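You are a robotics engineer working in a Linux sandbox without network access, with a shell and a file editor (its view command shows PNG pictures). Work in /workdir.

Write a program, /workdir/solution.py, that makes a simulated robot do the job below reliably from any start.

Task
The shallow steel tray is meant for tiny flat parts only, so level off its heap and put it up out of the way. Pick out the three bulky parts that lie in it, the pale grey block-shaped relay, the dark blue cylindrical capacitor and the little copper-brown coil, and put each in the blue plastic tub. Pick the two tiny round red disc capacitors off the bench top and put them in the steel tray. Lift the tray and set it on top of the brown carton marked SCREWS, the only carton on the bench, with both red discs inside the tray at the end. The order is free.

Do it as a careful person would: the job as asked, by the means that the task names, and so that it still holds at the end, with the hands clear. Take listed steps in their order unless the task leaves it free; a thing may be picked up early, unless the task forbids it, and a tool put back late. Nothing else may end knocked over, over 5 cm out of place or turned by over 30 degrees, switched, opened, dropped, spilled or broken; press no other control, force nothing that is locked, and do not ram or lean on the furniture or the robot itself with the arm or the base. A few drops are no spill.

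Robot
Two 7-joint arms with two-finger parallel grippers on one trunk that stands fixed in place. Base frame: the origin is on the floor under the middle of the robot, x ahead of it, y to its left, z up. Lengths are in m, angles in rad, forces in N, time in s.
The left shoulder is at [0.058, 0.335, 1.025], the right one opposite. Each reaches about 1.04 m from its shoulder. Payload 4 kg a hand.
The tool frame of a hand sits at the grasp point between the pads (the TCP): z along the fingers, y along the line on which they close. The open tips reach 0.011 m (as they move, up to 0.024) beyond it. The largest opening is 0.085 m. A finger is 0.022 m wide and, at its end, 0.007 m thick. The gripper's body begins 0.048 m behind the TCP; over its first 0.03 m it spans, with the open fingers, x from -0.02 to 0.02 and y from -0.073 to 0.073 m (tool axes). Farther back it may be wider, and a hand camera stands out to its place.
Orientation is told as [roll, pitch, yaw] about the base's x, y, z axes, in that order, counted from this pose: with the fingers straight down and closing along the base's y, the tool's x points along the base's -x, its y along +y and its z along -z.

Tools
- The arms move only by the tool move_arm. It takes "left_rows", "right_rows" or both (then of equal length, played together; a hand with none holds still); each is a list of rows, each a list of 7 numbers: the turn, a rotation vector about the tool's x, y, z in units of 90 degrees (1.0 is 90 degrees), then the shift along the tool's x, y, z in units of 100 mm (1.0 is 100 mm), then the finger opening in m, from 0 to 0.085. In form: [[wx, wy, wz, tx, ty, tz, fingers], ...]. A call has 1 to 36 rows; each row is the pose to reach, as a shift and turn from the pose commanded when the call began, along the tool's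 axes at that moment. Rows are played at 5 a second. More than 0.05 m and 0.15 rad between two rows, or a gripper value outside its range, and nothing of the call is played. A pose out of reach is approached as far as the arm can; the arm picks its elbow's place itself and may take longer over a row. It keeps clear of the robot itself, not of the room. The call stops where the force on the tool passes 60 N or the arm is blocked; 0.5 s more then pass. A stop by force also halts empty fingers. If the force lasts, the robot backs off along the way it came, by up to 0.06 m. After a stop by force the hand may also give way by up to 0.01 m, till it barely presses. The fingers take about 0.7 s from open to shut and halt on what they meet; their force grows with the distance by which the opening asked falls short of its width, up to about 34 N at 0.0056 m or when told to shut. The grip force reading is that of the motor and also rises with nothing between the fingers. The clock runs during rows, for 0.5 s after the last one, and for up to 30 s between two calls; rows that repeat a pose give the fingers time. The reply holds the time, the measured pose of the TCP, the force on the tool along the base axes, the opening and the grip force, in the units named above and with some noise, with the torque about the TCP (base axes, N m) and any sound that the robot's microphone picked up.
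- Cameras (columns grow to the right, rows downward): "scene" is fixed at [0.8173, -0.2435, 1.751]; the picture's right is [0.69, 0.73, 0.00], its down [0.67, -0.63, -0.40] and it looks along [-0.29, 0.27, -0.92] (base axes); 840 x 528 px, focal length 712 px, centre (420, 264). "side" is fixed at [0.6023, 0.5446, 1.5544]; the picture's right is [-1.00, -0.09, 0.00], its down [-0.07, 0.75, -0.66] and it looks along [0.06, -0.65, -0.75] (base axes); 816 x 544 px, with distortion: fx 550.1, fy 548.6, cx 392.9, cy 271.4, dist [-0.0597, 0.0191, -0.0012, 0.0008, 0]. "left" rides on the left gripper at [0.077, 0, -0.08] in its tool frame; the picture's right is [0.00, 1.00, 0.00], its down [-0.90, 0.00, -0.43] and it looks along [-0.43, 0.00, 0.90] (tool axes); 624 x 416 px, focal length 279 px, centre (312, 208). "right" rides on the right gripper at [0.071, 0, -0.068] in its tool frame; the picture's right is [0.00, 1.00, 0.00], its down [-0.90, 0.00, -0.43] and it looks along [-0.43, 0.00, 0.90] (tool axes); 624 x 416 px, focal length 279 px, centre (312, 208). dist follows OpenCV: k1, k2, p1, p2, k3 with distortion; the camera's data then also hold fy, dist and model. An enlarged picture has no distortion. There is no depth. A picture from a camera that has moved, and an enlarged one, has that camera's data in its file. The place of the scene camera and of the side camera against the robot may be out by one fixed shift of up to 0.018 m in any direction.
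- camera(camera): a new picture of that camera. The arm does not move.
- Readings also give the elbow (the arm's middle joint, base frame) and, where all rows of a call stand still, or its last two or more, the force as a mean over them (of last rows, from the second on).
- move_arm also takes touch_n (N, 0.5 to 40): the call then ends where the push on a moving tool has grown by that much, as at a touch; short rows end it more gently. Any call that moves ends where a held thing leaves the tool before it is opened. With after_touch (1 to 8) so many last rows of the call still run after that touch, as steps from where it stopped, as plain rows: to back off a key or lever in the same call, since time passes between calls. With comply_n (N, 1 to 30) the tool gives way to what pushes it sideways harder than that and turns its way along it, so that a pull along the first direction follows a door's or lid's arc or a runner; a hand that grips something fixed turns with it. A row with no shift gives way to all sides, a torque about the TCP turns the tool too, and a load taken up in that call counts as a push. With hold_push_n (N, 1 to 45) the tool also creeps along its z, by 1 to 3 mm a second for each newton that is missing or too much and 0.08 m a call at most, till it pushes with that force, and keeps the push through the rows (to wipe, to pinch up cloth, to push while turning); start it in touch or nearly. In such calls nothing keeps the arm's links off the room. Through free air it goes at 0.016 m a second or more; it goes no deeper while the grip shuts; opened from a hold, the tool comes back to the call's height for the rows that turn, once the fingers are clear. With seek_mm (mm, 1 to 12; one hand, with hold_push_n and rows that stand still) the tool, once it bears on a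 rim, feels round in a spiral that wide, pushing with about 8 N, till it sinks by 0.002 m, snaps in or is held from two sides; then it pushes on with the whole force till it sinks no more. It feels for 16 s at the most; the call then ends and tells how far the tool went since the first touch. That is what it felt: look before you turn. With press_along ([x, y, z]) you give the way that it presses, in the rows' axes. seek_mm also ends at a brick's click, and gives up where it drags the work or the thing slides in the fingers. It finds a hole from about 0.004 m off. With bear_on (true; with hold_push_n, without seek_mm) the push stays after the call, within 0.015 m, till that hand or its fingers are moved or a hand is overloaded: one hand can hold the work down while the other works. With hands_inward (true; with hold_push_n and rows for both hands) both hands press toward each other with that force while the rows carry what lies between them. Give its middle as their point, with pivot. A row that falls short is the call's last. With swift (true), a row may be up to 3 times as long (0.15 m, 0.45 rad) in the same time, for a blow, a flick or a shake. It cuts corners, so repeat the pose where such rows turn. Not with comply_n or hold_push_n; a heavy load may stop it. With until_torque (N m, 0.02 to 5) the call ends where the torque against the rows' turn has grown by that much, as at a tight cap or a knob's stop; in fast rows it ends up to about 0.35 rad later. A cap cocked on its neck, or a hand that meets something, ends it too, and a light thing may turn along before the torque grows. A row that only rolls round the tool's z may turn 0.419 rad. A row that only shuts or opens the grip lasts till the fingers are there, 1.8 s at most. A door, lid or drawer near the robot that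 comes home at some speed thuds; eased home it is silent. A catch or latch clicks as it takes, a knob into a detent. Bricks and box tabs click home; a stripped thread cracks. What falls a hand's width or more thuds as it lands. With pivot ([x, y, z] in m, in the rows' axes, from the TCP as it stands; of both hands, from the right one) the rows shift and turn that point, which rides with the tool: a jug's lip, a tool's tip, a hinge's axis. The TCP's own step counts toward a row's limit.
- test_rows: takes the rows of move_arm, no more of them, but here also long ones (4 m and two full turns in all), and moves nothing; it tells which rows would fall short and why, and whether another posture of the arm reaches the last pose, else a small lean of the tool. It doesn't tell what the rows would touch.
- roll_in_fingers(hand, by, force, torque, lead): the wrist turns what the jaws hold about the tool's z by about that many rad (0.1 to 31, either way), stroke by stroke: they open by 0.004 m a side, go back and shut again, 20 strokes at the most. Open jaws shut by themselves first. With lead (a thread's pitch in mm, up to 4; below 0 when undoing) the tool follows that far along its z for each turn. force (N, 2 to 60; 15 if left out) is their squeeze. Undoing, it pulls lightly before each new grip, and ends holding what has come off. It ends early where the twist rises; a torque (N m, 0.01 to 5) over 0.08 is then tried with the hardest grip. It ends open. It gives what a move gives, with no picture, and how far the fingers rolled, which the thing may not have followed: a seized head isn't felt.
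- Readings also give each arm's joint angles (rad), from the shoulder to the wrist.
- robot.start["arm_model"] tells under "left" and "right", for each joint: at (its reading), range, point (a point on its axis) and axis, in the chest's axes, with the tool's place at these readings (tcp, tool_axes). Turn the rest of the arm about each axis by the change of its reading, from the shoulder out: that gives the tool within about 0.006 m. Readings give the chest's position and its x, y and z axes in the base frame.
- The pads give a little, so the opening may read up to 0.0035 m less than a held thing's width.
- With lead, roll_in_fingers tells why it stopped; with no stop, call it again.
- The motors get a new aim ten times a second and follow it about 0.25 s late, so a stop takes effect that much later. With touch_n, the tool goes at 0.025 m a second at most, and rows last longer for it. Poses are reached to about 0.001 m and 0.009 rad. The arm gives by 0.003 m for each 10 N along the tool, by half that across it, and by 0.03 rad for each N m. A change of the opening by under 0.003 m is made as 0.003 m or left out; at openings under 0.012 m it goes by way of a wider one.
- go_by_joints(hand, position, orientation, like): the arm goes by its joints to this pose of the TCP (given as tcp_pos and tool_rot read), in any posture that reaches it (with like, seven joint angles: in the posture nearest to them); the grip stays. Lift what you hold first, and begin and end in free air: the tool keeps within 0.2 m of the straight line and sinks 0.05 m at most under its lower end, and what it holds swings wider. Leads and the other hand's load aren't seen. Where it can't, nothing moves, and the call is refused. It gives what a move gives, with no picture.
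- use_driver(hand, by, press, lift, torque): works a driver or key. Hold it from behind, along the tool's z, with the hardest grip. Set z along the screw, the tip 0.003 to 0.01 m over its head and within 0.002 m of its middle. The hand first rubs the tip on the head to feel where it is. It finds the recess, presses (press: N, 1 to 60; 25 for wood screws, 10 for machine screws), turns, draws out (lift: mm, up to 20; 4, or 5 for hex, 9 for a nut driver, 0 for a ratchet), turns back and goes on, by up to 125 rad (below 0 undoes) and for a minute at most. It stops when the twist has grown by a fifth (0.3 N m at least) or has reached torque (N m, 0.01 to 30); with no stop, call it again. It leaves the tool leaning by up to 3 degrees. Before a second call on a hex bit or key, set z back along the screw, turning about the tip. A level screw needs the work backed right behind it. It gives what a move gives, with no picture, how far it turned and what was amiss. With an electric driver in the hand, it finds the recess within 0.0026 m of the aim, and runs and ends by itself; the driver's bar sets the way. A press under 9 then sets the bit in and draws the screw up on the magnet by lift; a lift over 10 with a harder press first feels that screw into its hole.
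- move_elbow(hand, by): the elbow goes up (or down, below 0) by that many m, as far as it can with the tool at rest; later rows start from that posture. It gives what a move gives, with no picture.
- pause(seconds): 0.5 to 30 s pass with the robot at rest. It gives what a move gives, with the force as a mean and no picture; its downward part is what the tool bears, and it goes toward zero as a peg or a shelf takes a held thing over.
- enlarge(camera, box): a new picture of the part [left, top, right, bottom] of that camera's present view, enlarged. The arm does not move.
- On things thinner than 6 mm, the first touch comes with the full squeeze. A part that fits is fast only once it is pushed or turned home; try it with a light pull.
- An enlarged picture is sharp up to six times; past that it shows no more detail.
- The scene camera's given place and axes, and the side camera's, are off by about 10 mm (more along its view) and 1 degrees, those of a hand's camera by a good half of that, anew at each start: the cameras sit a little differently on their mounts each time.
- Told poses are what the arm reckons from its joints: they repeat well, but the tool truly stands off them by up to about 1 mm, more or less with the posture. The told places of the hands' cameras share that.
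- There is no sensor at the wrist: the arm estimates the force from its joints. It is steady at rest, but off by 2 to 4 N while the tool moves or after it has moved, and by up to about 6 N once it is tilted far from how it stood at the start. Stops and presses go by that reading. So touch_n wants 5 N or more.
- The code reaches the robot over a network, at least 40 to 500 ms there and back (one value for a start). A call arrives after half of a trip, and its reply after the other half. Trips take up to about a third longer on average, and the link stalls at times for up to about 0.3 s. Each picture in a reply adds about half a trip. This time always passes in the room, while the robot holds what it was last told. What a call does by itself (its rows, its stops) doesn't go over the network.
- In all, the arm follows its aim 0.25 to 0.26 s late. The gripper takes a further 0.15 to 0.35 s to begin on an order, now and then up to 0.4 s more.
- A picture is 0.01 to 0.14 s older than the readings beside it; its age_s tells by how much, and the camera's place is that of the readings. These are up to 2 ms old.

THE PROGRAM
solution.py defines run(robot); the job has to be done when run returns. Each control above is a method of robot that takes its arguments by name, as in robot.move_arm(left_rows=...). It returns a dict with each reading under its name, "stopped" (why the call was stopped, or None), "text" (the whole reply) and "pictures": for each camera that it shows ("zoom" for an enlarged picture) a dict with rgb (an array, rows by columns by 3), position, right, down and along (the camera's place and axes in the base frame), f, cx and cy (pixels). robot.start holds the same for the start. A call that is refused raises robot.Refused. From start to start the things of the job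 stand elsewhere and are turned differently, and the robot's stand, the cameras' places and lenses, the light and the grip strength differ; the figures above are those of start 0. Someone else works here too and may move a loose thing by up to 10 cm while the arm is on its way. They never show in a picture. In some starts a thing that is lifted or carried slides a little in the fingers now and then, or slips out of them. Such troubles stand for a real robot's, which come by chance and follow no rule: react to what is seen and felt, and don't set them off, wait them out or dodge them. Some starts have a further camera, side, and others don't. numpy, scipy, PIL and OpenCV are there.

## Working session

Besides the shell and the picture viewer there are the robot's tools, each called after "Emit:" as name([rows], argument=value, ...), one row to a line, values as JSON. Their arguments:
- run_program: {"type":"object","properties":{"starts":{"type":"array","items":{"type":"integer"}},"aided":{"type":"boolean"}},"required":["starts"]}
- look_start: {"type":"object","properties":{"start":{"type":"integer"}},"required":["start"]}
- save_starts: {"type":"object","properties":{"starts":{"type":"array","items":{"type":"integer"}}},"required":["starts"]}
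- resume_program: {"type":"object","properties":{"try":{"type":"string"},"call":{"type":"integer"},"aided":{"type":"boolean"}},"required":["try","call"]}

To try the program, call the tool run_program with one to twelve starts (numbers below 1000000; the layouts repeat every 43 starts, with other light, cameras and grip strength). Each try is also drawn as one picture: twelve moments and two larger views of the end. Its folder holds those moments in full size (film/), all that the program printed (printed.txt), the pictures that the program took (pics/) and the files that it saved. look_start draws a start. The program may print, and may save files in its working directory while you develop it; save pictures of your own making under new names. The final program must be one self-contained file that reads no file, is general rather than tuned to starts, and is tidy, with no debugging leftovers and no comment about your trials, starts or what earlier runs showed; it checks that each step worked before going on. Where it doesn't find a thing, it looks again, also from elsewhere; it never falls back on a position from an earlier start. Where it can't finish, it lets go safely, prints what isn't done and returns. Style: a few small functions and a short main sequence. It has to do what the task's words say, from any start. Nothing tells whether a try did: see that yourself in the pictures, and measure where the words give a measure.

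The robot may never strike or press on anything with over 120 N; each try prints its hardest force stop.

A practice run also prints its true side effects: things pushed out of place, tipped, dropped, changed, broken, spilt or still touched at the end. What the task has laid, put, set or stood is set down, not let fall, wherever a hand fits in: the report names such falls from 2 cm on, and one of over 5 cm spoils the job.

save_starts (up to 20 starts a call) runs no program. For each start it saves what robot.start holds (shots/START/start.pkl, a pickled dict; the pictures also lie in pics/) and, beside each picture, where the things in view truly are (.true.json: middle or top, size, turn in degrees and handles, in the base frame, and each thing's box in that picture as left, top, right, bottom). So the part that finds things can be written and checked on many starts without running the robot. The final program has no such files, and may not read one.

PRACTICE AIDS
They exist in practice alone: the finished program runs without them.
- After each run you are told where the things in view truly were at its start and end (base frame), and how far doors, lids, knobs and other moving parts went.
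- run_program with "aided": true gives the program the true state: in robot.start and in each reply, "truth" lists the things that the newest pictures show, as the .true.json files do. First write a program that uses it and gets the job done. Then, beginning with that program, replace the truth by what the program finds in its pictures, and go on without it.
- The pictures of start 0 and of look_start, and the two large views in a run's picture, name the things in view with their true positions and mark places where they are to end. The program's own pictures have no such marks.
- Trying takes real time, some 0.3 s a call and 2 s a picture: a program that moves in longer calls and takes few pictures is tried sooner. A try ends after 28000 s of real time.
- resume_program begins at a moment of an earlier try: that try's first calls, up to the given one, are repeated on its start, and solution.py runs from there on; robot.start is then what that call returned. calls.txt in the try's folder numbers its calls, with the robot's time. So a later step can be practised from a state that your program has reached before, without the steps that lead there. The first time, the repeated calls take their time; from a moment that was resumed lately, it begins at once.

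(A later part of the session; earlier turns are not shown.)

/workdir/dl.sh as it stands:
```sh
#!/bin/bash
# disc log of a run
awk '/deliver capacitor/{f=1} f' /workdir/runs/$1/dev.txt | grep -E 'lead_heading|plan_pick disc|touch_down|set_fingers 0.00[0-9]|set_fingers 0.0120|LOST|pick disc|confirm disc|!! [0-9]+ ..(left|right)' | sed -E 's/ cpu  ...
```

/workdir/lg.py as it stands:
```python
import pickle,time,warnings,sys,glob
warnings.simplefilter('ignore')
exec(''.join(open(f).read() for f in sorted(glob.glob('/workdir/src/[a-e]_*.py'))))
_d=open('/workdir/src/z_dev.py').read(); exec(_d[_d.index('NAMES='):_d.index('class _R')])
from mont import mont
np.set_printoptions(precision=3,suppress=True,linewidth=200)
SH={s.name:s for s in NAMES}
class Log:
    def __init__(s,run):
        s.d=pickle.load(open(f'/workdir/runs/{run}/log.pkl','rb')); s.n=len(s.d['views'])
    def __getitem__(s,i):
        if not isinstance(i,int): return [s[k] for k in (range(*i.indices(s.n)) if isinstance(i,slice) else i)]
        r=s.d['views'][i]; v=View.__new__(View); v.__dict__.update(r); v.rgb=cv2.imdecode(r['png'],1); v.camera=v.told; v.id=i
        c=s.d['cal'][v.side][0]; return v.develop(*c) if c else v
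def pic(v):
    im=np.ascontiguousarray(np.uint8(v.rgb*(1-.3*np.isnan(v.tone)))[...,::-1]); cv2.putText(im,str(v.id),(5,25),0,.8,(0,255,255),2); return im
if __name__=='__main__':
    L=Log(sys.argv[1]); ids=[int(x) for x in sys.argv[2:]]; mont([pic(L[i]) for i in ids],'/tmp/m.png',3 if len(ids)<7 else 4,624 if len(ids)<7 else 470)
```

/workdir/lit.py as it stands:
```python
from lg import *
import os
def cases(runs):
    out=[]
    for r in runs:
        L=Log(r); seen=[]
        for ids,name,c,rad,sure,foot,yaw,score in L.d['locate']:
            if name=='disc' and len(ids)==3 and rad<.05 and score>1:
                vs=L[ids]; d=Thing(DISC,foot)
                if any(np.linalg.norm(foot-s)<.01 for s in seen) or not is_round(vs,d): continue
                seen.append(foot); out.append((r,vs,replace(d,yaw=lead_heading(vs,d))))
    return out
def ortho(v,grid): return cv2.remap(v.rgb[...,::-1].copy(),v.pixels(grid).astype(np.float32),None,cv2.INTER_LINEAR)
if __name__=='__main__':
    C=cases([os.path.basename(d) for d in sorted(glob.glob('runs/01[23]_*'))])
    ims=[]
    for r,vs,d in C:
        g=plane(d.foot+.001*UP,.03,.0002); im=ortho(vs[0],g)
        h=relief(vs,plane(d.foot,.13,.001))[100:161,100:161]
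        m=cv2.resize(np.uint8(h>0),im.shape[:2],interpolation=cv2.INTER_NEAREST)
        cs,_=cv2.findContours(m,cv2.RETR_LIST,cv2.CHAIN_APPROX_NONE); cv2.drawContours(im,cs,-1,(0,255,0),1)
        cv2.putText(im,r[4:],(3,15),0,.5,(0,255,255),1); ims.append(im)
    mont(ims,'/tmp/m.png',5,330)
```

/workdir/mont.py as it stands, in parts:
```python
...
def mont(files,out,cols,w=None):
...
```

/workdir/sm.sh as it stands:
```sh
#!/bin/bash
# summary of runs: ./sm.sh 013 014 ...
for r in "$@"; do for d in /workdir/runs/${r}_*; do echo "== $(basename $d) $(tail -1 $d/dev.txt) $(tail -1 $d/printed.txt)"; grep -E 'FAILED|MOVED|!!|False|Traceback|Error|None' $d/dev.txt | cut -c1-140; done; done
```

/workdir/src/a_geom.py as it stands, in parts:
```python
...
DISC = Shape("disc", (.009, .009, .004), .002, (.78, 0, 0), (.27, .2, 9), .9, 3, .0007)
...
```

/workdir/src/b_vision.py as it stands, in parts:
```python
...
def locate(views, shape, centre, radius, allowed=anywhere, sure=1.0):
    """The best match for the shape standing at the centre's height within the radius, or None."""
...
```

Emit:
run_program(starts=[691,712,713,716,720,721,722,723,726,728,730], aided=true)

```text
start 691: the program ran to its end; ended at 463 s after 292 calls; force stops 0; side effects: none; picture: runs/033_start691/film.png
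truly, at the start (base frame, m): relay middle [0.72, -0.01, 0.775], turned 180.0 degrees; blue parts tub middle [0.708, -0.122, 0.78], turned -176.0 degrees; capacitor middle [0.642, -0.006, 0.771], turned -90.0 degrees; choke coil middle [0.684, -0.012, 0.77], turned 180.0 degrees; disc capacitor middle [0.67, 0.409, 0.763], turned -139.0 degrees; parts tray middle [0.68, -0.01, 0.77], turned 175.0 degrees; disc capacitor middle [0.714, 0.32, 0.762], turned -70.0 degrees; spares box middle [0.701, -0.262, 0.805], turned -87.0 degrees; far socket switch middle [0.523, 0.345, 0.798], turned to -10.0 degrees (shut -10.0, open 10.0); black plug adapter middle [0.514, 0.401, 0.812], turned -120.0 degrees; middle socket switch middle [0.546, 0.383, 0.798], turned to -10.0 degrees (shut -10.0, open 10.0); orange iron plug middle [0.54, 0.434, 0.808], turned -120.0 degrees; heat sink middle [0.574, 0.284, 0.775], turned -130.0 degrees; extension board middle [0.529, 0.392, 0.778], turned -120.0 degrees; iron rest middle [0.565, 0.12, 0.782], turned -92.0 degrees; near socket switch middle [0.567, 0.419, 0.798], turned to -10.0 degrees (shut -10.0, open 10.0)
truly, at the end (base frame, m): relay middle [0.732, -0.114, 0.775], turned -96.0 degrees; blue parts tub middle [0.709, -0.122, 0.78], turned -176.0 degrees; capacitor middle [0.695, -0.114, 0.771], turned -56.0 degrees; choke coil middle [0.682, -0.129, 0.77], turned 144.0 degrees; disc capacitor middle [0.75, -0.269, 0.856], turned 136.0 degrees; parts tray middle [0.703, -0.262, 0.86], turned -177.0 degrees; disc capacitor middle [0.738, -0.234, 0.856], turned 167.0 degrees; spares box middle [0.701, -0.262, 0.805], turned -87.0 degrees; black plug adapter middle [0.514, 0.401, 0.812], turned -120.0 degrees; orange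 iron plug middle [0.54, 0.434, 0.808], turned -120.0 degrees; near socket switch middle [0.567, 0.419, 0.798], turned to -10.0 degrees (shut -10.0, open 10.0); middle socket switch middle [0.546, 0.383, 0.798], turned to -10.0 degrees (shut -10.0, open 10.0); far socket switch middle [0.523, 0.345, 0.798], turned to -10.0 degrees (shut -10.0, open 10.0); extension board middle [0.529, 0.392, 0.778], turned -120.0 degrees; soldering iron middle [0.571, 0.349, 0.773], turned -123.0 degrees; silver capacitor middle [0.629, 0.388, 0.767], turned -150.0 degrees
truly, parts that move: far socket switch turns from -10 (shut) to 10 (open) degrees: -10 at the start, -10 to -10 on the way, -10 at the end; middle socket switch turns from -10 (shut) to 10 (open) degrees: -10 at the start, -10 to -10 on the way, -10 at the end; near socket switch turns from -10 (shut) to 10 (open) degrees: -10 at the start, -10 to -10 on the way, -10 at the end; sprung battery contact slides from 0 (shut) to 4 (open) mm: -0 at the start, -0 to -0 on the way, -0 at the end; black test button slides from 0 (shut) to 1 (open) mm: -0 at the start, -0 to -0 on the way, -0 at the end; tester switch turns from -10 (shut) to 10 (open) degrees: -10 at the start, -10 to -10 on the way, -10 at the end; mains switch turns from -10 (shut) to 10 (open) degrees: 10 at the start, 10 to 10 on the way, 10 at the end; red slider slides from 0 (shut) to 12 (open) mm: -0 at the start, -0 to -0 on the way, -0 at the end
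All done.

start 712: the program ran to its end; ended at 430 s after 256 calls; force stops 0; side effects: none; picture: runs/033_start712/film.png
truly, at the start (base frame, m): relay middle [0.72, -0.06, 0.775], turned 180.0 degrees; blue parts tub middle [0.6, -0.175, 0.78], turned 180.0 degrees; capacitor middle [0.642, -0.056, 0.771], turned -90.0 degrees; choke coil middle [0.684, -0.062, 0.77], turned 180.0 degrees; disc capacitor middle [0.771, 0.361, 0.762], turned 117.0 degrees; parts tray middle [0.68, -0.06, 0.77], turned 175.0 degrees; disc capacitor middle [0.742, 0.202, 0.762], turned 148.0 degrees; spares box middle [0.574, -0.337, 0.805], turned 166.0 degrees; far socket switch middle [0.523, 0.295, 0.798], turned to -10.0 degrees (shut -10.0, open 10.0); iron rest middle [0.565, 0.07, 0.782], turned -92.0 degrees; black plug adapter middle [0.514, 0.351, 0.812], turned -120.0 degrees; heat sink middle [0.574, 0.234, 0.775], turned -130.0 degrees; middle socket switch middle [0.545, 0.333, 0.798], turned to -10.0 degrees (shut -10.0, open 10.0); extension board middle [0.529, 0.342, 0.778], turned -120.0 degrees; orange iron plug middle [0.54, 0.384, 0.808], turned -120.0 degrees; AV line tester middle [0.68, 0.1, 0.777], turned -176.0 degrees
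truly, at the end (base frame, m): relay middle [0.624, -0.168, 0.775], turned -110.0 degrees; blue parts tub middle [0.601, -0.174, 0.78], turned 180.0 degrees; capacitor middle [0.591, -0.179, 0.771], turned -117.0 degrees; choke coil middle [0.572, -0.171, 0.77], turned -100.0 degrees; disc capacitor middle [0.54, -0.333, 0.856], turned 138.0 degrees; parts tray middle [0.576, -0.338, 0.86], turned 175.0 degrees; disc capacitor middle [0.573, -0.339, 0.856], turned 142.0 degrees; spares box middle [0.574, -0.337, 0.805], turned 166.0 degrees; orange iron plug middle [0.54, 0.384, 0.808], turned -120.0 degrees; black plug adapter middle [0.514, 0.351, 0.812], turned -120.0 degrees; near socket switch middle [0.567, 0.369, 0.798], turned to -10.0 degrees (shut -10.0, open 10.0); middle socket switch middle [0.545, 0.333, 0.798], turned to -10.0 degrees (shut -10.0, open 10.0); extension board middle [0.529, 0.342, 0.778], turned -120.0 degrees; far socket switch middle [0.523, 0.295, 0.798], turned to -10.0 degrees (shut -10.0, open 10.0); soldering iron middle [0.571, 0.299, 0.773], turned -123.0 degrees; insulated spade terminal middle [0.629, 0.361, 0.763], turned -110.0 degrees
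truly, parts that move: far socket switch turns from -10 (shut) to 10 (open) degrees: -10 at the start, -10 to -10 on the way, -10 at the end; middle socket switch turns from -10 (shut) to 10 (open) degrees: -10 at the start, -10 to -10 on the way, -10 at the end; near socket switch turns from -10 (shut) to 10 (open) degrees: -10 at the start, -10 to -10 on the way, -10 at the end; sprung battery contact slides from 0 (shut) to 4 (open) mm: -0 at the start, -0 to -0 on the way, -0 at the end; black test button slides from 0 (shut) to 1 (open) mm: -0 at the start, -0 to -0 on the way, -0 at the end; tester switch turns from -10 (shut) to 10 (open) degrees: -10 at the start, -10 to -10 on the way, -10 at the end; mains switch turns from -10 (shut) to 10 (open) degrees: 10 at the start, 10 to 10 on the way, 10 at the end; red slider slides from 0 (shut) to 12 (open) mm: -0 at the start, -0 to -0 on the way, -0 at the end
All done.

start 713: the program ran to its end; ended at 596 s after 406 calls; force stops 0; side effects: none; picture: runs/033_start713/film.png
truly, at the start (base frame, m): relay middle [0.72, -0.06, 0.775], turned 180.0 degrees; blue parts tub middle [0.6, -0.175, 0.78], turned 180.0 degrees; capacitor middle [0.642, -0.056, 0.771], turned -90.0 degrees; choke coil middle [0.684, -0.062, 0.77], turned 180.0 degrees; disc capacitor middle [0.774, 0.347, 0.762], turned 6.0 degrees; parts tray middle [0.68, -0.06, 0.77], turned 175.0 degrees; disc capacitor middle [0.809, 0.073, 0.762], turned -55.0 degrees; spares box middle [0.759, -0.313, 0.805], turned -82.0 degrees; far socket switch middle [0.523, 0.295, 0.798], turned to -10.0 degrees (shut -10.0, open 10.0); black plug adapter middle [0.514, 0.351, 0.812], turned -120.0 degrees; iron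 rest middle [0.565, 0.07, 0.782], turned -92.0 degrees; heat sink middle [0.574, 0.234, 0.775], turned -130.0 degrees; middle socket switch middle [0.545, 0.333, 0.798], turned to -10.0 degrees (shut -10.0, open 10.0); orange iron plug middle [0.54, 0.384, 0.808], turned -120.0 degrees; extension board middle [0.529, 0.342, 0.778], turned -120.0 degrees; near socket switch middle [0.567, 0.369, 0.798], turned to -10.0 degrees (shut -10.0, open 10.0)
truly, at the end (base frame, m): relay middle [0.624, -0.168, 0.775], turned -110.0 degrees; blue parts tub middle [0.6, -0.175, 0.78], turned 180.0 degrees; capacitor middle [0.589, -0.178, 0.771], turned -118.0 degrees; choke coil middle [0.568, -0.174, 0.77], turned 179.0 degrees; disc capacitor middle [0.677, 0.091, 0.796], turned -46.0 degrees; parts tray middle [0.762, -0.312, 0.86], turned 178.0 degrees; disc capacitor middle [0.765, -0.314, 0.856], turned -35.0 degrees; spares box middle [0.759, -0.313, 0.805], turned -82.0 degrees; orange iron plug middle [0.54, 0.384, 0.808], turned -120.0 degrees; black plug adapter middle [0.514, 0.351, 0.812], turned -120.0 degrees; near socket switch middle [0.567, 0.369, 0.798], turned to -10.0 degrees (shut -10.0, open 10.0); middle socket switch middle [0.545, 0.333, 0.798], turned to -10.0 degrees (shut -10.0, open 10.0); extension board middle [0.529, 0.342, 0.778], turned -120.0 degrees; far socket switch middle [0.523, 0.295, 0.798], turned to -10.0 degrees (shut -10.0, open 10.0); soldering iron middle [0.571, 0.299, 0.773], turned -123.0 degrees; insulated spade terminal middle [0.629, 0.361, 0.763], turned -110.0 degrees
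truly, parts that move: far socket switch turns from -10 (shut) to 10 (open) degrees: -10 at the start, -10 to -10 on the way, -10 at the end; middle socket switch turns from -10 (shut) to 10 (open) degrees: -10 at the start, -10 to -10 on the way, -10 at the end; near socket switch turns from -10 (shut) to 10 (open) degrees: -10 at the start, -10 to -10 on the way, -10 at the end; sprung battery contact slides from 0 (shut) to 4 (open) mm: -0 at the start, -0 to -0 on the way, -0 at the end; black test button slides from 0 (shut) to 1 (open) mm: -0 at the start, -0 to -0 on the way, -0 at the end; tester switch turns from -10 (shut) to 10 (open) degrees: -10 at the start, -10 to -10 on the way, -10 at the end; mains switch turns from -10 (shut) to 10 (open) degrees: 10 at the start, 10 to 10 on the way, 10 at the end; red slider slides from 0 (shut) to 12 (open) mm: -0 at the start, -0 to -0 on the way, -0 at the end
Not done: both discs in the tray

start 716: the program ran to its end; ended at 400 s after 232 calls; force stops 0; side effects: none; picture: runs/033_start716/film.png
truly, at the start (base frame, m): relay middle [0.72, 0.04, 0.775], turned 180.0 degrees; blue parts tub middle [0.6, -0.075, 0.78], turned 180.0 degrees; capacitor middle [0.642, 0.044, 0.771], turned -90.0 degrees; choke coil middle [0.684, 0.038, 0.77], turned 180.0 degrees; disc capacitor middle [0.781, 0.351, 0.762], turned -162.0 degrees; parts tray middle [0.68, 0.04, 0.77], turned 175.0 degrees; disc capacitor middle [0.717, 0.27, 0.762], turned 77.0 degrees; spares box middle [0.838, -0.24, 0.805], turned 115.0 degrees; far socket switch middle [0.523, 0.395, 0.798], turned to -10.0 degrees (shut -10.0, open 10.0); black plug adapter middle [0.514, 0.451, 0.812], turned -120.0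 degrees; iron rest middle [0.565, 0.17, 0.782], turned -92.0 degrees; heat sink middle [0.574, 0.334, 0.775], turned -130.0 degrees; middle socket switch middle [0.546, 0.433, 0.798], turned to -10.0 degrees (shut -10.0, open 10.0); orange iron plug middle [0.54, 0.484, 0.808], turned -120.0 degrees; extension board middle [0.529, 0.442, 0.778], turned -120.0 degrees; near socket switch middle [0.567, 0.469, 0.798], turned to -10.0 degrees (shut -10.0, open 10.0)
truly, at the end (base frame, m): relay middle [0.629, -0.069, 0.775], turned -107.0 degrees; blue parts tub middle [0.601, -0.075, 0.78], turned 180.0 degrees; capacitor middle [0.594, -0.075, 0.771], turned -165.0 degrees; choke coil middle [0.566, -0.072, 0.77], turned -170.0 degrees; disc capacitor middle [0.835, -0.207, 0.856], turned 79.0 degrees; parts tray middle [0.839, -0.241, 0.86], turned 94.0 degrees; disc capacitor middle [0.842, -0.238, 0.856], turned 76.0 degrees; spares box middle [0.838, -0.24, 0.805], turned 115.0 degrees; black plug adapter middle [0.514, 0.451, 0.812], turned -120.0 degrees; orange iron plug middle [0.54, 0.484, 0.808], turned -120.0 degrees; middle socket switch middle [0.546, 0.433, 0.798], turned to -10.0 degrees (shut -10.0, open 10.0); far socket switch middle [0.523, 0.395, 0.798], turned to -10.0 degrees (shut -10.0, open 10.0); near socket switch middle [0.567, 0.469, 0.798], turned to -10.0 degrees (shut -10.0, open 10.0); extension board middle [0.529, 0.442, 0.778], turned -120.0 degrees; soldering iron middle [0.571, 0.399, 0.773], turned -123.0 degrees; silver capacitor middle [0.629, 0.438, 0.767], turned -150.0 degrees
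truly, parts that move: far socket switch turns from -10 (shut) to 10 (open) degrees: -10 at the start, -10 to -10 on the way, -10 at the end; middle socket switch turns from -10 (shut) to 10 (open) degrees: -10 at the start, -10 to -10 on the way, -10 at the end; near socket switch turns from -10 (shut) to 10 (open) degrees: -10 at the start, -10 to -10 on the way, -10 at the end; sprung battery contact slides from 0 (shut) to 4 (open) mm: -0 at the start, -0 to -0 on the way, -0 at the end; tester switch turns from -10 (shut) to 10 (open) degrees: -10 at the start, -10 to -10 on the way, -10 at the end; black test button slides from 0 (shut) to 1 (open) mm: -0 at the start, -0 to -0 on the way, -0 at the end; mains switch turns from -10 (shut) to 10 (open) degrees: 10 at the start, 10 to 10 on the way, 10 at the end; red slider slides from 0 (shut) to 12 (open) mm: -0 at the start, -0 to -0 on the way, -0 at the end
All done.

start 720: the program ran to its end; ended at 379 s after 233 calls; force stops 0; side effects: none; picture: runs/033_start720/film.png
truly, at the start (base frame, m): relay middle [0.72, 0.04, 0.775], turned 180.0 degrees; blue parts tub middle [0.6, -0.075, 0.78], turned 180.0 degrees; capacitor middle [0.642, 0.044, 0.771], turned -90.0 degrees; choke coil middle [0.684, 0.038, 0.77], turned 180.0 degrees; disc capacitor middle [0.672, 0.311, 0.762], turned -115.0 degrees; parts tray middle [0.68, 0.04, 0.77], turned 175.0 degrees; disc capacitor middle [0.74, 0.294, 0.762], turned -167.0 degrees; spares box middle [0.675, -0.236, 0.805], turned 164.0 degrees; far socket switch middle [0.523, 0.395, 0.798], turned to -10.0 degrees (shut -10.0, open 10.0); iron rest middle [0.565, 0.17, 0.782], turned -92.0 degrees; black plug adapter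 middle [0.514, 0.451, 0.812], turned -120.0 degrees; heat sink middle [0.574, 0.334, 0.775], turned -130.0 degrees; middle socket switch middle [0.546, 0.433, 0.798], turned to -10.0 degrees (shut -10.0, open 10.0); extension board middle [0.529, 0.442, 0.778], turned -120.0 degrees; orange iron plug middle [0.54, 0.484, 0.808], turned -120.0 degrees; AV line tester middle [0.68, 0.2, 0.777], turned -176.0 degrees
truly, at the end (base frame, m): relay middle [0.577, -0.075, 0.775], turned -89.0 degrees; blue parts tub middle [0.601, -0.076, 0.78], turned 180.0 degrees; capacitor middle [0.623, -0.085, 0.771], turned 122.0 degrees; choke coil middle [0.646, -0.077, 0.77], turned 169.0 degrees; disc capacitor middle [0.65, -0.239, 0.856], turned -19.0 degrees; parts tray middle [0.676, -0.236, 0.86], turned -175.0 degrees; disc capacitor middle [0.674, -0.231, 0.856], turned 159.0 degrees; spares box middle [0.675, -0.236, 0.805], turned 164.0 degrees; black plug adapter middle [0.514, 0.451, 0.812], turned -120.0 degrees; orange iron plug middle [0.54, 0.484, 0.808], turned -120.0 degrees; middle socket switch middle [0.546, 0.433, 0.798], turned to -10.0 degrees (shut -10.0, open 10.0); far socket switch middle [0.523, 0.395, 0.798], turned to -10.0 degrees (shut -10.0, open 10.0); near socket switch middle [0.567, 0.469, 0.798], turned to -10.0 degrees (shut -10.0, open 10.0); extension board middle [0.529, 0.442, 0.778], turned -120.0 degrees; soldering iron middle [0.571, 0.399, 0.773], turned -123.0 degrees; silver capacitor middle [0.629, 0.438, 0.767], turned -150.0 degrees
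truly, parts that move: far socket switch turns from -10 (shut) to 10 (open) degrees: -10 at the start, -10 to -10 on the way, -10 at the end; middle socket switch turns from -10 (shut) to 10 (open) degrees: -10 at the start, -10 to -10 on the way, -10 at the end; near socket switch turns from -10 (shut) to 10 (open) degrees: -10 at the start, -10 to -10 on the way, -10 at the end; sprung battery contact slides from 0 (shut) to 4 (open) mm: -0 at the start, -0 to -0 on the way, -0 at the end; mains switch turns from -10 (shut) to 10 (open) degrees: 10 at the start, 10 to 10 on the way, 10 at the end; tester switch turns from -10 (shut) to 10 (open) degrees: -10 at the start, -10 to -10 on the way, -10 at the end; black test button slides from 0 (shut) to 1 (open) mm: -0 at the start, -0 to -0 on the way, -0 at the end; red slider slides from 0 (shut) to 12 (open) mm: -0 at the start, -0 to -0 on the way, -0 at the end
All done.

start 721: the program ran to its end; ended at 374 s after 238 calls; force stops 0; side effects: none; picture: runs/033_start721/film.png
truly, at the start (base frame, m): relay middle [0.72, -0.06, 0.775], turned -180.0 degrees; blue parts tub middle [0.628, -0.28, 0.78], turned -82.0 degrees; capacitor middle [0.642, -0.056, 0.771], turned -90.0 degrees; choke coil middle [0.684, -0.062, 0.77], turned -180.0 degrees; disc capacitor middle [0.651, 0.034, 0.762], turned 121.0 degrees; parts tray middle [0.68, -0.06, 0.77], turned 175.0 degrees; disc capacitor middle [0.719, 0.272, 0.762], turned 169.0 degrees; spares box middle [0.857, -0.301, 0.805], turned -90.0 degrees; far socket switch middle [0.523, 0.295, 0.798], turned to -10.0 degrees (shut -10.0, open 10.0); black plug adapter middle [0.514, 0.351, 0.812], turned -120.0 degrees;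 middle socket switch middle [0.545, 0.333, 0.798], turned to -10.0 degrees (shut -10.0, open 10.0); heat sink middle [0.574, 0.234, 0.775], turned -130.0 degrees; orange iron plug middle [0.54, 0.384, 0.808], turned -120.0 degrees; iron rest middle [0.565, 0.07, 0.782], turned -92.0 degrees; extension board middle [0.528, 0.343, 0.778], turned -120.0 degrees; near socket switch middle [0.566, 0.369, 0.798], turned to -10.0 degrees (shut -10.0, open 10.0)
truly, at the end (base frame, m): relay middle [0.63, -0.254, 0.775], turned -173.0 degrees; blue parts tub middle [0.629, -0.28, 0.78], turned -81.0 degrees; capacitor middle [0.631, -0.287, 0.771], turned -81.0 degrees; choke coil middle [0.633, -0.323, 0.77], turned 99.0 degrees; disc capacitor middle [0.857, -0.3, 0.856], turned 150.0 degrees; parts tray middle [0.86, -0.302, 0.86], turned -180.0 degrees; disc capacitor middle [0.827, -0.299, 0.856], turned 149.0 degrees; spares box middle [0.857, -0.301, 0.805], turned -90.0 degrees; orange iron plug middle [0.54, 0.384, 0.808], turned -120.0 degrees; black plug adapter middle [0.514, 0.351, 0.812], turned -120.0 degrees; near socket switch middle [0.566, 0.369, 0.798], turned to -10.0 degrees (shut -10.0, open 10.0); middle socket switch middle [0.545, 0.333, 0.798], turned to -10.0 degrees (shut -10.0, open 10.0); extension board middle [0.528, 0.343, 0.778], turned -120.0 degrees; far socket switch middle [0.523, 0.295, 0.798], turned to -10.0 degrees (shut -10.0, open 10.0); soldering iron middle [0.571, 0.3, 0.773], turned -123.0 degrees; insulated spade terminal middle [0.629, 0.361, 0.763], turned -110.0 degrees
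truly, parts that move: far socket switch turns from -10 (shut) to 10 (open) degrees: -10 at the start, -10 to -10 on the way, -10 at the end; middle socket switch turns from -10 (shut) to 10 (open) degrees: -10 at the start, -10 to -10 on the way, -10 at the end; near socket switch turns from -10 (shut) to 10 (open) degrees: -10 at the start, -10 to -10 on the way, -10 at the end; sprung battery contact slides from 0 (shut) to 4 (open) mm: -0 at the start, -0 to -0 on the way, -0 at the end; black test button slides from 0 (shut) to 1 (open) mm: -0 at the start, -0 to -0 on the way, -0 at the end; tester switch turns from -10 (shut) to 10 (open) degrees: -10 at the start, -10 to -10 on the way, -10 at the end; mains switch turns from -10 (shut) to 10 (open) degrees: 10 at the start, 10 to 10 on the way, 10 at the end; red slider slides from 0 (shut) to 12 (open) mm: -0 at the start, -0 to -0 on the way, -0 at the end
All done.

start 722: the program ran to its end; ended at 381 s after 244 calls; force stops 0; side effects: none; picture: runs/033_start722/film.png
truly, at the start (base frame, m): relay middle [0.72, -0.01, 0.775], turned 180.0 degrees; blue parts tub middle [0.631, -0.118, 0.78], turned 5.0 degrees; capacitor middle [0.642, -0.006, 0.771], turned -90.0 degrees; choke coil middle [0.684, -0.012, 0.77], turned 180.0 degrees; disc capacitor middle [0.835, 0.307, 0.762], turned -56.0 degrees; parts tray middle [0.68, -0.01, 0.77], turned 175.0 degrees; disc capacitor middle [0.809, 0.261, 0.762], turned -166.0 degrees; spares box middle [0.654, -0.288, 0.805], turned 170.0 degrees; far socket switch middle [0.523, 0.345, 0.798], turned to -10.0 degrees (shut -10.0, open 10.0); black plug adapter middle [0.514, 0.401, 0.812], turned -120.0 degrees; middle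 socket switch middle [0.546, 0.383, 0.798], turned to -10.0 degrees (shut -10.0, open 10.0); orange iron plug middle [0.54, 0.434, 0.808], turned -120.0 degrees; heat sink middle [0.574, 0.284, 0.775], turned -130.0 degrees; extension board middle [0.529, 0.392, 0.778], turned -120.0 degrees; near socket switch middle [0.567, 0.419, 0.798], turned to -10.0 degrees (shut -10.0, open 10.0); soldering iron middle [0.571, 0.349, 0.773], turned -123.0 degrees
truly, at the end (base frame, m): relay middle [0.654, -0.108, 0.775], turned -105.0 degrees; blue parts tub middle [0.631, -0.118, 0.78], turned 5.0 degrees; capacitor middle [0.619, -0.124, 0.771], turned -109.0 degrees; choke coil middle [0.6, -0.124, 0.77], turned 155.0 degrees; disc capacitor middle [0.632, -0.293, 0.856], turned -16.0 degrees; parts tray middle [0.657, -0.288, 0.86], turned -171.0 degrees; disc capacitor middle [0.652, -0.288, 0.856], turned 170.0 degrees; spares box middle [0.654, -0.288, 0.805], turned 170.0 degrees; black plug adapter middle [0.514, 0.401, 0.812], turned -120.0 degrees; orange iron plug middle [0.54, 0.434, 0.808], turned -120.0 degrees; near socket switch middle [0.567, 0.419, 0.798], turned to -10.0 degrees (shut -10.0, open 10.0); middle socket switch middle [0.546, 0.383, 0.798], turned to -10.0 degrees (shut -10.0, open 10.0); far socket switch middle [0.523, 0.345, 0.798], turned to -10.0 degrees (shut -10.0, open 10.0); extension board middle [0.529, 0.392, 0.778], turned -120.0 degrees; soldering iron middle [0.571, 0.349, 0.773], turned -123.0 degrees; silver capacitor middle [0.629, 0.388, 0.767], turned -150.0 degrees
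truly, parts that move: far socket switch turns from -10 (shut) to 10 (open) degrees: -10 at the start, -10 to -10 on the way, -10 at the end; middle socket switch turns from -10 (shut) to 10 (open) degrees: -10 at the start, -10 to -10 on the way, -10 at the end; near socket switch turns from -10 (shut) to 10 (open) degrees: -10 at the start, -10 to -10 on the way, -10 at the end; sprung battery contact slides from 0 (shut) to 4 (open) mm: -0 at the start, -0 to -0 on the way, -0 at the end; black test button slides from 0 (shut) to 1 (open) mm: -0 at the start, -0 to -0 on the way, -0 at the end; tester switch turns from -10 (shut) to 10 (open) degrees: -10 at the start, -10 to -10 on the way, -10 at the end; mains switch turns from -10 (shut) to 10 (open) degrees: 10 at the start, 10 to 10 on the way, 10 at the end; red slider slides from 0 (shut) to 12 (open) mm: -0 at the start, -0 to -0 on the way, -0 at the end
All done.

start 723: the program ran to its end; ended at 409 s after 251 calls; force stops 0; side effects: none; picture: runs/033_start723/film.png
truly, at the start (base frame, m): relay middle [0.77, -0.06, 0.775], turned 180.0 degrees; blue parts tub middle [0.861, -0.232, 0.78], turned 61.0 degrees; capacitor middle [0.692, -0.056, 0.771], turned -90.0 degrees; choke coil middle [0.734, -0.062, 0.77], turned 180.0 degrees; disc capacitor middle [0.769, 0.031, 0.762], turned 15.0 degrees; parts tray middle [0.73, -0.06, 0.77], turned 175.0 degrees; disc capacitor middle [0.822, 0.069, 0.762], turned -171.0 degrees; spares box middle [0.663, -0.287, 0.805], turned 117.0 degrees; far socket switch middle [0.573, 0.295, 0.798], turned to -10.0 degrees (shut -10.0, open 10.0); black plug adapter middle [0.564, 0.351, 0.812], turned -120.0 degrees; iron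 rest middle [0.615, 0.07, 0.782], turned -92.0 degrees; middle socket switch middle [0.595, 0.333, 0.798], turned to -10.0 degrees (shut -10.0, open 10.0); heat sink middle [0.624, 0.234, 0.775], turned -130.0 degrees; extension board middle [0.579, 0.342, 0.778], turned -120.0 degrees; orange iron plug middle [0.59, 0.384, 0.808], turned -120.0 degrees; near socket switch middle [0.617, 0.369, 0.798], turned to -10.0 degrees (shut -10.0, open 10.0)
truly, at the end (base frame, m): relay middle [0.849, -0.254, 0.775], turned 150.0 degrees; blue parts tub middle [0.861, -0.23, 0.78], turned 61.0 degrees; capacitor middle [0.881, -0.218, 0.771], turned -159.0 degrees; choke coil middle [0.882, -0.198, 0.77], turned -180.0 degrees; disc capacitor middle [0.67, -0.29, 0.856], turned -14.0 degrees; parts tray middle [0.665, -0.287, 0.86], turned -174.0 degrees; disc capacitor middle [0.691, -0.284, 0.856], turned 160.0 degrees; spares box middle [0.663, -0.287, 0.805], turned 117.0 degrees; black plug adapter middle [0.564, 0.351, 0.812], turned -120.0 degrees; orange iron plug middle [0.59, 0.384, 0.808], turned -120.0 degrees; near socket switch middle [0.617, 0.369, 0.798], turned to -10.0 degrees (shut -10.0, open 10.0); middle socket switch middle [0.595, 0.333, 0.798], turned to -10.0 degrees (shut -10.0, open 10.0); extension board middle [0.579, 0.342, 0.778], turned -120.0 degrees; far socket switch middle [0.573, 0.295, 0.798], turned to -10.0 degrees (shut -10.0, open 10.0); soldering iron middle [0.621, 0.299, 0.773], turned -123.0 degrees; insulated spade terminal middle [0.679, 0.361, 0.763], turned -110.0 degrees
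truly, parts that move: far socket switch turns from -10 (shut) to 10 (open) degrees: -10 at the start, -10 to -10 on the way, -10 at the end; middle socket switch turns from -10 (shut) to 10 (open) degrees: -10 at the start, -10 to -10 on the way, -10 at the end; near socket switch turns from -10 (shut) to 10 (open) degrees: -10 at the start, -10 to -10 on the way, -10 at the end; sprung battery contact slides from 0 (shut) to 4 (open) mm: -0 at the start, -0 to -0 on the way, -0 at the end; tester switch turns from -10 (shut) to 10 (open) degrees: -10 at the start, -10 to -10 on the way, -10 at the end; black test button slides from 0 (shut) to 1 (open) mm: -0 at the start, -0 to -0 on the way, -0 at the end; mains switch turns from -10 (shut) to 10 (open) degrees: 10 at the start, 10 to 10 on the way, 10 at the end; red slider slides from 0 (shut) to 12 (open) mm: -0 at the start, -0 to -0 on the way, -0 at the end
All done.

start 726: the program ran to its end; ended at 422 s after 233 calls; force stops 0; side effects: none; picture: runs/033_start726/film.png
truly, at the start (base frame, m): relay middle [0.72, 0.04, 0.775], turned 180.0 degrees; blue parts tub middle [0.787, -0.156, 0.78], turned 29.0 degrees; capacitor middle [0.642, 0.044, 0.771], turned -90.0 degrees; choke coil middle [0.684, 0.038, 0.77], turned 180.0 degrees; disc capacitor middle [0.647, 0.117, 0.762], turned -25.0 degrees; parts tray middle [0.68, 0.04, 0.77], turned 175.0 degrees; disc capacitor middle [0.794, 0.353, 0.762], turned -15.0 degrees; spares box middle [0.595, -0.239, 0.805], turned 8.0 degrees; iron rest middle [0.565, 0.17, 0.782], turned -92.0 degrees; far socket switch middle [0.523, 0.395, 0.798], turned to -10.0 degrees (shut -10.0, open 10.0); heat sink middle [0.574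, 0.334, 0.775], turned -130.0 degrees; black plug adapter middle [0.514, 0.451, 0.812], turned -120.0 degrees; middle socket switch middle [0.546, 0.433, 0.798], turned to -10.0 degrees (shut -10.0, open 10.0); AV line tester middle [0.68, 0.2, 0.777], turned -176.0 degrees; tester switch middle [0.715, 0.212, 0.795], turned to -10.0 degrees (shut -10.0, open 10.0); extension board middle [0.529, 0.442, 0.778], turned -120.0 degrees
truly, at the end (base frame, m): relay middle [0.771, -0.173, 0.775], turned 119.0 degrees; blue parts tub middle [0.789, -0.156, 0.78], turned 29.0 degrees; capacitor middle [0.812, -0.148, 0.771], turned 143.0 degrees; choke coil middle [0.832, -0.133, 0.77], turned -149.0 degrees; disc capacitor middle [0.599, -0.243, 0.856], turned 0.0 degrees; parts tray middle [0.598, -0.239, 0.86], turned -171.0 degrees; disc capacitor middle [0.572, -0.245, 0.856], turned -16.0 degrees; spares box middle [0.595, -0.239, 0.805], turned 8.0 degrees; black plug adapter middle [0.514, 0.451, 0.812], turned -120.0 degrees; orange iron plug middle [0.54, 0.484, 0.808], turned -120.0 degrees; middle socket switch middle [0.546, 0.433, 0.798], turned to -10.0 degrees (shut -10.0, open 10.0); far socket switch middle [0.523, 0.395, 0.798], turned to -10.0 degrees (shut -10.0, open 10.0); near socket switch middle [0.567, 0.469, 0.798], turned to -10.0 degrees (shut -10.0, open 10.0); extension board middle [0.529, 0.442, 0.778], turned -120.0 degrees; soldering iron middle [0.571, 0.399, 0.773], turned -123.0 degrees; silver capacitor middle [0.629, 0.438, 0.767], turned -150.0 degrees
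truly, parts that move: far socket switch turns from -10 (shut) to 10 (open) degrees: -10 at the start, -10 to -10 on the way, -10 at the end; middle socket switch turns from -10 (shut) to 10 (open) degrees: -10 at the start, -10 to -10 on the way, -10 at the end; tester switch turns from -10 (shut) to 10 (open) degrees: -10 at the start, -10 to -10 on the way, -10 at the end; near socket switch turns from -10 (shut) to 10 (open) degrees: -10 at the start, -10 to -10 on the way, -10 at the end; sprung battery contact slides from 0 (shut) to 4 (open) mm: -0 at the start, -0 to -0 on the way, -0 at the end; mains switch turns from -10 (shut) to 10 (open) degrees: 10 at the start, 10 to 10 on the way, 10 at the end; black test button slides from 0 (shut) to 1 (open) mm: -0 at the start, -0 to -0 on the way, -0 at the end; red slider slides from 0 (shut) to 12 (open) mm: -0 at the start, -0 to -0 on the way, -0 at the end
All done.

start 728: the program ran to its end; ended at 362 s after 232 calls; force stops 0; side effects: none; picture: runs/033_start728/film.png
truly, at the start (base frame, m): relay middle [0.72, -0.01, 0.775], turned 180.0 degrees; blue parts tub middle [0.6, -0.125, 0.78], turned 180.0 degrees; capacitor middle [0.642, -0.006, 0.771], turned -90.0 degrees; choke coil middle [0.684, -0.012, 0.77], turned 180.0 degrees; disc capacitor middle [0.763, 0.374, 0.762], turned 179.0 degrees; parts tray middle [0.68, -0.01, 0.77], turned 175.0 degrees; disc capacitor middle [0.787, 0.279, 0.762], turned -89.0 degrees; spares box middle [0.805, -0.268, 0.805], turned -102.0 degrees; far socket switch middle [0.523, 0.345, 0.798], turned to -10.0 degrees (shut -10.0, open 10.0); black plug adapter middle [0.514, 0.401, 0.812], turned -120.0 degrees; middle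 socket switch middle [0.546, 0.383, 0.798], turned to -10.0 degrees (shut -10.0, open 10.0); heat sink middle [0.574, 0.284, 0.775], turned -130.0 degrees; orange iron plug middle [0.54, 0.434, 0.808], turned -120.0 degrees; extension board middle [0.529, 0.392, 0.778], turned -120.0 degrees; iron rest middle [0.565, 0.12, 0.782], turned -92.0 degrees; near socket switch middle [0.567, 0.419, 0.798], turned to -10.0 degrees (shut -10.0, open 10.0)
truly, at the end (base frame, m): relay middle [0.627, -0.118, 0.775], turned -110.0 degrees; blue parts tub middle [0.602, -0.124, 0.78], turned 180.0 degrees; capacitor middle [0.59, -0.13, 0.771], turned -119.0 degrees; choke coil middle [0.569, -0.125, 0.77], turned -180.0 degrees; disc capacitor middle [0.834, -0.262, 0.856], turned 165.0 degrees; parts tray middle [0.806, -0.27, 0.86], turned -172.0 degrees; disc capacitor middle [0.813, -0.27, 0.856], turned -9.0 degrees; spares box middle [0.805, -0.268, 0.805], turned -102.0 degrees; black plug adapter middle [0.514, 0.401, 0.812], turned -120.0 degrees; orange iron plug middle [0.54, 0.434, 0.808], turned -120.0 degrees; near socket switch middle [0.567, 0.419, 0.798], turned to -10.0 degrees (shut -10.0, open 10.0); middle socket switch middle [0.546, 0.383, 0.798], turned to -10.0 degrees (shut -10.0, open 10.0); far socket switch middle [0.523, 0.345, 0.798], turned to -10.0 degrees (shut -10.0, open 10.0); extension board middle [0.529, 0.392, 0.778], turned -120.0 degrees; soldering iron middle [0.571, 0.349, 0.773], turned -123.0 degrees; silver capacitor middle [0.629, 0.388, 0.767], turned -150.0 degrees
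truly, parts that move: far socket switch turns from -10 (shut) to 10 (open) degrees: -10 at the start, -10 to -10 on the way, -10 at the end; middle socket switch turns from -10 (shut) to 10 (open) degrees: -10 at the start, -10 to -10 on the way, -10 at the end; near socket switch turns from -10 (shut) to 10 (open) degrees: -10 at the start, -10 to -10 on the way, -10 at the end; sprung battery contact slides from 0 (shut) to 4 (open) mm: -0 at the start, -0 to -0 on the way, -0 at the end; black test button slides from 0 (shut) to 1 (open) mm: -0 at the start, -0 to -0 on the way, -0 at the end; tester switch turns from -10 (shut) to 10 (open) degrees: -10 at the start, -10 to -10 on the way, -10 at the end; mains switch turns from -10 (shut) to 10 (open) degrees: 10 at the start, 10 to 10 on the way, 10 at the end; red slider slides from 0 (shut) to 12 (open) mm: -0 at the start, -0 to -0 on the way, -0 at the end
All done.

start 730: the program ran to its end; ended at 480 s after 244 calls; force stops 0; side effects: none; picture: runs/033_start730/film.png
truly, at the start (base frame, m): relay middle [0.72, -0.01, 0.775], turned 180.0 degrees; blue parts tub middle [0.665, -0.127, 0.78], turned 6.0 degrees; capacitor middle [0.642, -0.006, 0.771], turned -90.0 degrees; choke coil middle [0.684, -0.012, 0.77], turned 180.0 degrees; disc capacitor middle [0.78, 0.374, 0.762], turned 106.0 degrees; parts tray middle [0.68, -0.01, 0.77], turned 175.0 degrees; disc capacitor middle [0.657, 0.078, 0.762], turned -146.0 degrees; spares box middle [0.624, -0.294, 0.805], turned -103.0 degrees; far socket switch middle [0.523, 0.345, 0.798], turned to -10.0 degrees (shut -10.0, open 10.0); iron rest middle [0.565, 0.12, 0.782], turned -92.0 degrees; heat sink middle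 [0.574, 0.284, 0.775], turned -130.0 degrees; black plug adapter middle [0.514, 0.401, 0.812], turned -120.0 degrees; middle socket switch middle [0.546, 0.383, 0.798], turned to -10.0 degrees (shut -10.0, open 10.0); AV line tester middle [0.68, 0.15, 0.777], turned -176.0 degrees; extension board middle [0.529, 0.392, 0.778], turned -120.0 degrees; tester switch middle [0.715, 0.162, 0.795], turned to -10.0 degrees (shut -10.0, open 10.0)
truly, at the end (base frame, m): relay middle [0.694, -0.122, 0.775], turned -102.0 degrees; blue parts tub middle [0.663, -0.125, 0.78], turned 6.0 degrees; capacitor middle [0.66, -0.124, 0.771], turned -174.0 degrees; choke coil middle [0.629, -0.129, 0.77], turned -163.0 degrees; disc capacitor middle [0.593, -0.298, 0.856], turned 164.0 degrees; parts tray middle [0.625, -0.295, 0.86], turned -173.0 degrees; disc capacitor middle [0.62, -0.294, 0.856], turned 166.0 degrees; spares box middle [0.624, -0.294, 0.805], turned -103.0 degrees; black plug adapter middle [0.514, 0.401, 0.812], turned -120.0 degrees; orange iron plug middle [0.54, 0.434, 0.808], turned -120.0 degrees; near socket switch middle [0.567, 0.419, 0.798], turned to -10.0 degrees (shut -10.0, open 10.0); middle socket switch middle [0.546, 0.383, 0.798], turned to -10.0 degrees (shut -10.0, open 10.0); far socket switch middle [0.523, 0.345, 0.798], turned to -10.0 degrees (shut -10.0, open 10.0); extension board middle [0.529, 0.392, 0.778], turned -120.0 degrees; soldering iron middle [0.571, 0.349, 0.773], turned -123.0 degrees; silver capacitor middle [0.629, 0.388, 0.767], turned -150.0 degrees
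truly, parts that move: far socket switch turns from -10 (shut) to 10 (open) degrees: -10 at the start, -10 to -10 on the way, -10 at the end; middle socket switch turns from -10 (shut) to 10 (open) degrees: -10 at the start, -10 to -10 on the way, -10 at the end; tester switch turns from -10 (shut) to 10 (open) degrees: -10 at the start, -10 to -10 on the way, -10 at the end; near socket switch turns from -10 (shut) to 10 (open) degrees: -10 at the start, -10 to -10 on the way, -10 at the end; sprung battery contact slides from 0 (shut) to 4 (open) mm: -0 at the start, -0 to -0 on the way, -0 at the end; black test button slides from 0 (shut) to 1 (open) mm: -0 at the start, -0 to -0 on the way, -0 at the end; red slider slides from 0 (shut) to 12 (open) mm: -0 at the start, -0 to -0 on the way, -0 at the end
All done.
```

```bash
cd /workdir; ./sm.sh 033
```

```text
== 033_start691 real 682 pics 98 j1 0.679 0.792 MB 484 All done.
[198 321s] pick disc FAILED cpu 0.6
      !! 247 ['stopped in row 6 (right hand): the held thing left the tool; the commanded pose is now the measured one']
      !! LOST tray 247 (0.679 0.031 0.902) h-3 l17 r0 0.0
== 033_start712 real 689 pics 85 j1 0.628 0.675 MB 472 All done.
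      !! 211 ['stopped in row 4 (right hand): the held thing left the tool; the commanded pose is now the measured one']
      !! LOST tray 211 (0.667 -0.018 0.873) h-5 l18 r-0 0.0
== 033_start713 real 864 pics 161 j1 0.649 0.661 MB 547 Not done: both discs in the tray
[180 288s] pick disc FAILED cpu 0.7
      !! 198 ['stopped in row 20 (left hand): the held thing left the tool; the commanded pose is now the measured one']
      !! LOST disc 198 (0.674 0.060 0.850) h-23 l23 r-0 0.0072
[374 541s] deliver disc False ======== cpu 21.1
== 033_start716 real 614 pics 78 j1 0.71 0.789 MB 463 All done.
== 033_start720 real 607 pics 78 j1 0.689 0.967 MB 462 All done.
== 033_start721 real 601 pics 81 j1 0.559 0.78 MB 475 All done.
== 033_start722 real 629 pics 84 j1 0.668 0.716 MB 463 All done.
== 033_start723 real 625 pics 82 j1 0.81 0.771 MB 479 All done.
      !! 76 ['stopped in row 5 (right hand): the held thing left the tool; the commanded pose is now the measured one']
      !! LOST coil 76 (0.729 -0.062 0.807) h-1 l17 r0 0.0
[78 128s] pick coil FAILED cpu 1.1
== 033_start726 real 656 pics 78 j1 0.574 0.815 MB 479 All done.
== 033_start728 real 587 pics 78 j1 0.658 0.937 MB 464 All done.
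== 033_start730 real 685 pics 82 j1 0.965 0.77 MB 485 All done.
[101 195s] confirm capacitor MOVED 0.31 0.25 cpu 0.1
[101 195s] pick capacitor FAILED cpu 1.2
```

```bash
cd /workdir && ./dl.sh 033_start713; ./dl.sh 033_start691; grep -A22 'LOST disc 198' runs/033_start713/dev.txt | cut -c1-110; grep -n -B8 -A3 'LOST tray' runs/033_start712/dev.txt | cut -c1-130
```

```text
140 1.33 @(0.806 .76 308) err(-0.5 -. 3) | 0.10 (0.809 .73 0.786) h-52 l30 w.090+.065 s.07 | [ 1.2 -1. ] | T -. F1.3 | .055 -> .079 f4 | HELD .077 | T 0.9 F3.5 
170 1.37 @(0.769 0.347 8) err(-0.8 0.4 2) | 0.10 (0.773 0.348 0.786) h8 l30 w.090+.065 s.07 | [ 0.8 -0.2] | T 0.1 F4.2 | .055 -> .060 f1 | FAILED 
188 1.24 @(0.800 0.370 2) err(-1.3 -0.1 3) | 0.66 (0.800 0.370 0.787) h12 l25 w.090+.040 s.005 | [ 1.5 -0.2] | T -. F1.8 | .075 -> .091 f4 | HELD .091 | LOST .072 | T 0.7 F1.0 | .000 -> .029 f22 | T -0.1 F1.5 

140 1.29 @(0.712 0.323 294) err(-0.9 -0.5 4) | 0.36 (0.713 0.319 0.786) h-56 l30 w.090+.065 s.07 | [0.2 0.8] | T -0.3 F. | .055 -> .070 f6 | HELD .070 | T -0.6 F0.6 
188 1.14 @(0.673 0.411 222) err(-0.5 -1.1 1) | 4.11 (0.665 0.406 0.786) h7 l30 w.090+.110 s.06 | [0.2 0.8] | T -0.3 F-0.2 | .055 -> .044 f0 | FAILED 
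206 1.33 @(0.687 0.407 180) err(-0.7 -0.7 1) | 0.62 (0.677 0.408 0.786) h-15 l30 w.090+.110 s.07 | [0.2 0.5] | T -0.1 F. | .055 -> .081 f8 | HELD .081 | T -0.1 F-0.2 | T -0.4 F1.5 | .000 -> .030 f33       !! LOST tray 247 (0.679 .
      !! LOST disc 198 (0.674 0.060 0.850) h-23 l23 r-0 0.0072
    v65+3 r0.13    tray 1.38 @(0.684 -0.054 0.760 176) err(-0.5 1.0 0)
    v65+3 r0.08 no relay 0.37 @(0.629 -0.081 0.764 105) err(5.5 87.0 -55)
    v65+3 r0.08 no coil 0.49 @(0.746 -0.022 0.764 121) err(181.6 152.3 -58)
    v65+3 r0.08 no capacitor 0.47 @(0.740 -0.085 0.764 91) err(152.6 96.4 29)
    v65+3 r0.08    disc 1.21 @(0.683 -0.054 0.764 -180) err(-0.3 0.8 38)
    v65+3 r0.08 no disc 0.55 @(0.742 -0.096 0.764 -180) err(57.9 -41.7 38)
[206 325s] count disc in tray: 1 cpu 0.6
    v68+3 r0.04 no disc 0.58 @(0.673 0.097 0.760 -180) err(-1.7 2.9 46)
    v42+6 r0.42    disc 0.80 @(0.626 0.357 0.760 -180) err(-143.8 10.9 -6)
    v71+3 r0.04    disc 1.14 @(0.627 0.358 0.760 -180) err(-47.0 263.9 46)
[218 339s] is_round no cpu 0.0
    v71+3 r0.04    disc 1.05 @(0.632 0.372 0.760 -180) err(-42.2 277.9 46)
[218 339s] is_round no cpu 0.0
    v71+3 r0.04 no disc 0.57 @(0.617 0.333 0.760 -180) err(-57.5 238.9 46)
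    v42+6 r0.42    disc 0.78 @(0.632 0.372 0.760 -180) err(-138.3 25.2 -6)
    v74+3 r0.04    disc 1.14 @(0.627 0.357 0.760 -180) err(-47.0 263.6 46)
[224 345s] is_round no cpu 0.0
    v74+3 r0.04    disc 1.05 @(0.632 0.372 0.760 -180) err(-42.2 277.9 46)
[224 345s] is_round no cpu 0.0
    v74+3 r0.04 no disc 0.53 @(0.619 0.345 0.760 -180) err(-55.0 251.1 46)
    v42+6 r0.42    disc 0.63 @(0.653 0.307 0.760 -180) err(-116.8 -39.8 -6)
    v77+3 r0.04 no disc 0.88 @(0.655 0.308 0.760 -180) err(-19.2 213.9 46)
128-    v66+3 r0.13    tray 1.28 @(0.685 -0.063 0.760 175) err(0.5 0.0 0)
129-[201 345s] plan_pick tray cost 0.18 (0.668 -0.018 0.790) h-5 l18 r-0 w0.0030+0.0140 spot (0.015, -0.043) cpu 0.0
130-[205 351s] confirm tray [0. 0.] 1.18 1.18 cpu 0.0
131-[207 356s] touch_down -0.9 mm F[0.1, -0.8, 2.9] cpu 0.0
132-[209 359s] set_fingers 0.0000 -> 0.0029 f38 cpu 0.0
133-[210 361s] pick tray HELD 0.0029 cpu 0.4
134-[210 361s] plan_put cost 0.00 (0.556 -0.293 0.882) h-5 l18 r-0 cpu 0.0
135-      !! 211 ['stopped in row 4 (right hand): the held thing left the tool; the commanded pose is now the measured one']
136:      !! LOST tray 211 (0.667 -0.018 0.873) h-5 l18 r-0 0.0
137-    v70+3 r0.08 no tray 0.40 @(0.565 -0.375 0.850 166) err(-124.5 -321.5 -13)
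138-[219 372s] count tray in carton: 0 cpu 0.4
139-    v73+3 r0.13    tray 1.33 @(0.689 -0.054 0.760 -1) err(0.1 -0.3 0)
```

```bash
cd /workdir && cat > r3.py <<'E'
from lit import *
L=Log('033_start713'); vs=L[[68,69,70]]
t0=time.time()
for h in np.arange(0,.06,.003):
    t=locate(vs,DISC,np.array([.68,.06,.76+h]),.06,sure=0); print(round(h*1000),t.foot,round(t.score,3))
print(time.time()-t0)
mont([pic(v) for v in vs],'/tmp/m.png',3,500)
E
python3 r3.py
```

```text
0 [0.673 0.097 0.76 ] 0.579
3 [0.674 0.097 0.763] 0.618
6 [0.674 0.096 0.766] 0.687
9 [0.674 0.097 0.769] 0.766
12 [0.674 0.096 0.772] 0.839
15 [0.674 0.096 0.775] 0.907
18 [0.674 0.096 0.778] 0.977
21 [0.674 0.096 0.781] 1.05
24 [0.674 0.096 0.784] 1.136
27 [0.674 0.096 0.787] 1.237
30 [0.674 0.095 0.79 ] 1.331
33 [0.674 0.095 0.793] 1.394
36 [0.673 0.094 0.796] 1.392
39 [0.673 0.093 0.799] 1.329
42 [0.673 0.093 0.802] 1.22
45 [0.673 0.093 0.805] 1.091
48 [0.673 0.091 0.808] 0.983
51 [0.673 0.09  0.811] 0.893
54 [0.673 0.089 0.814] 0.817
57 [0.673 0.088 0.817] 0.744
0.19495034217834473
```

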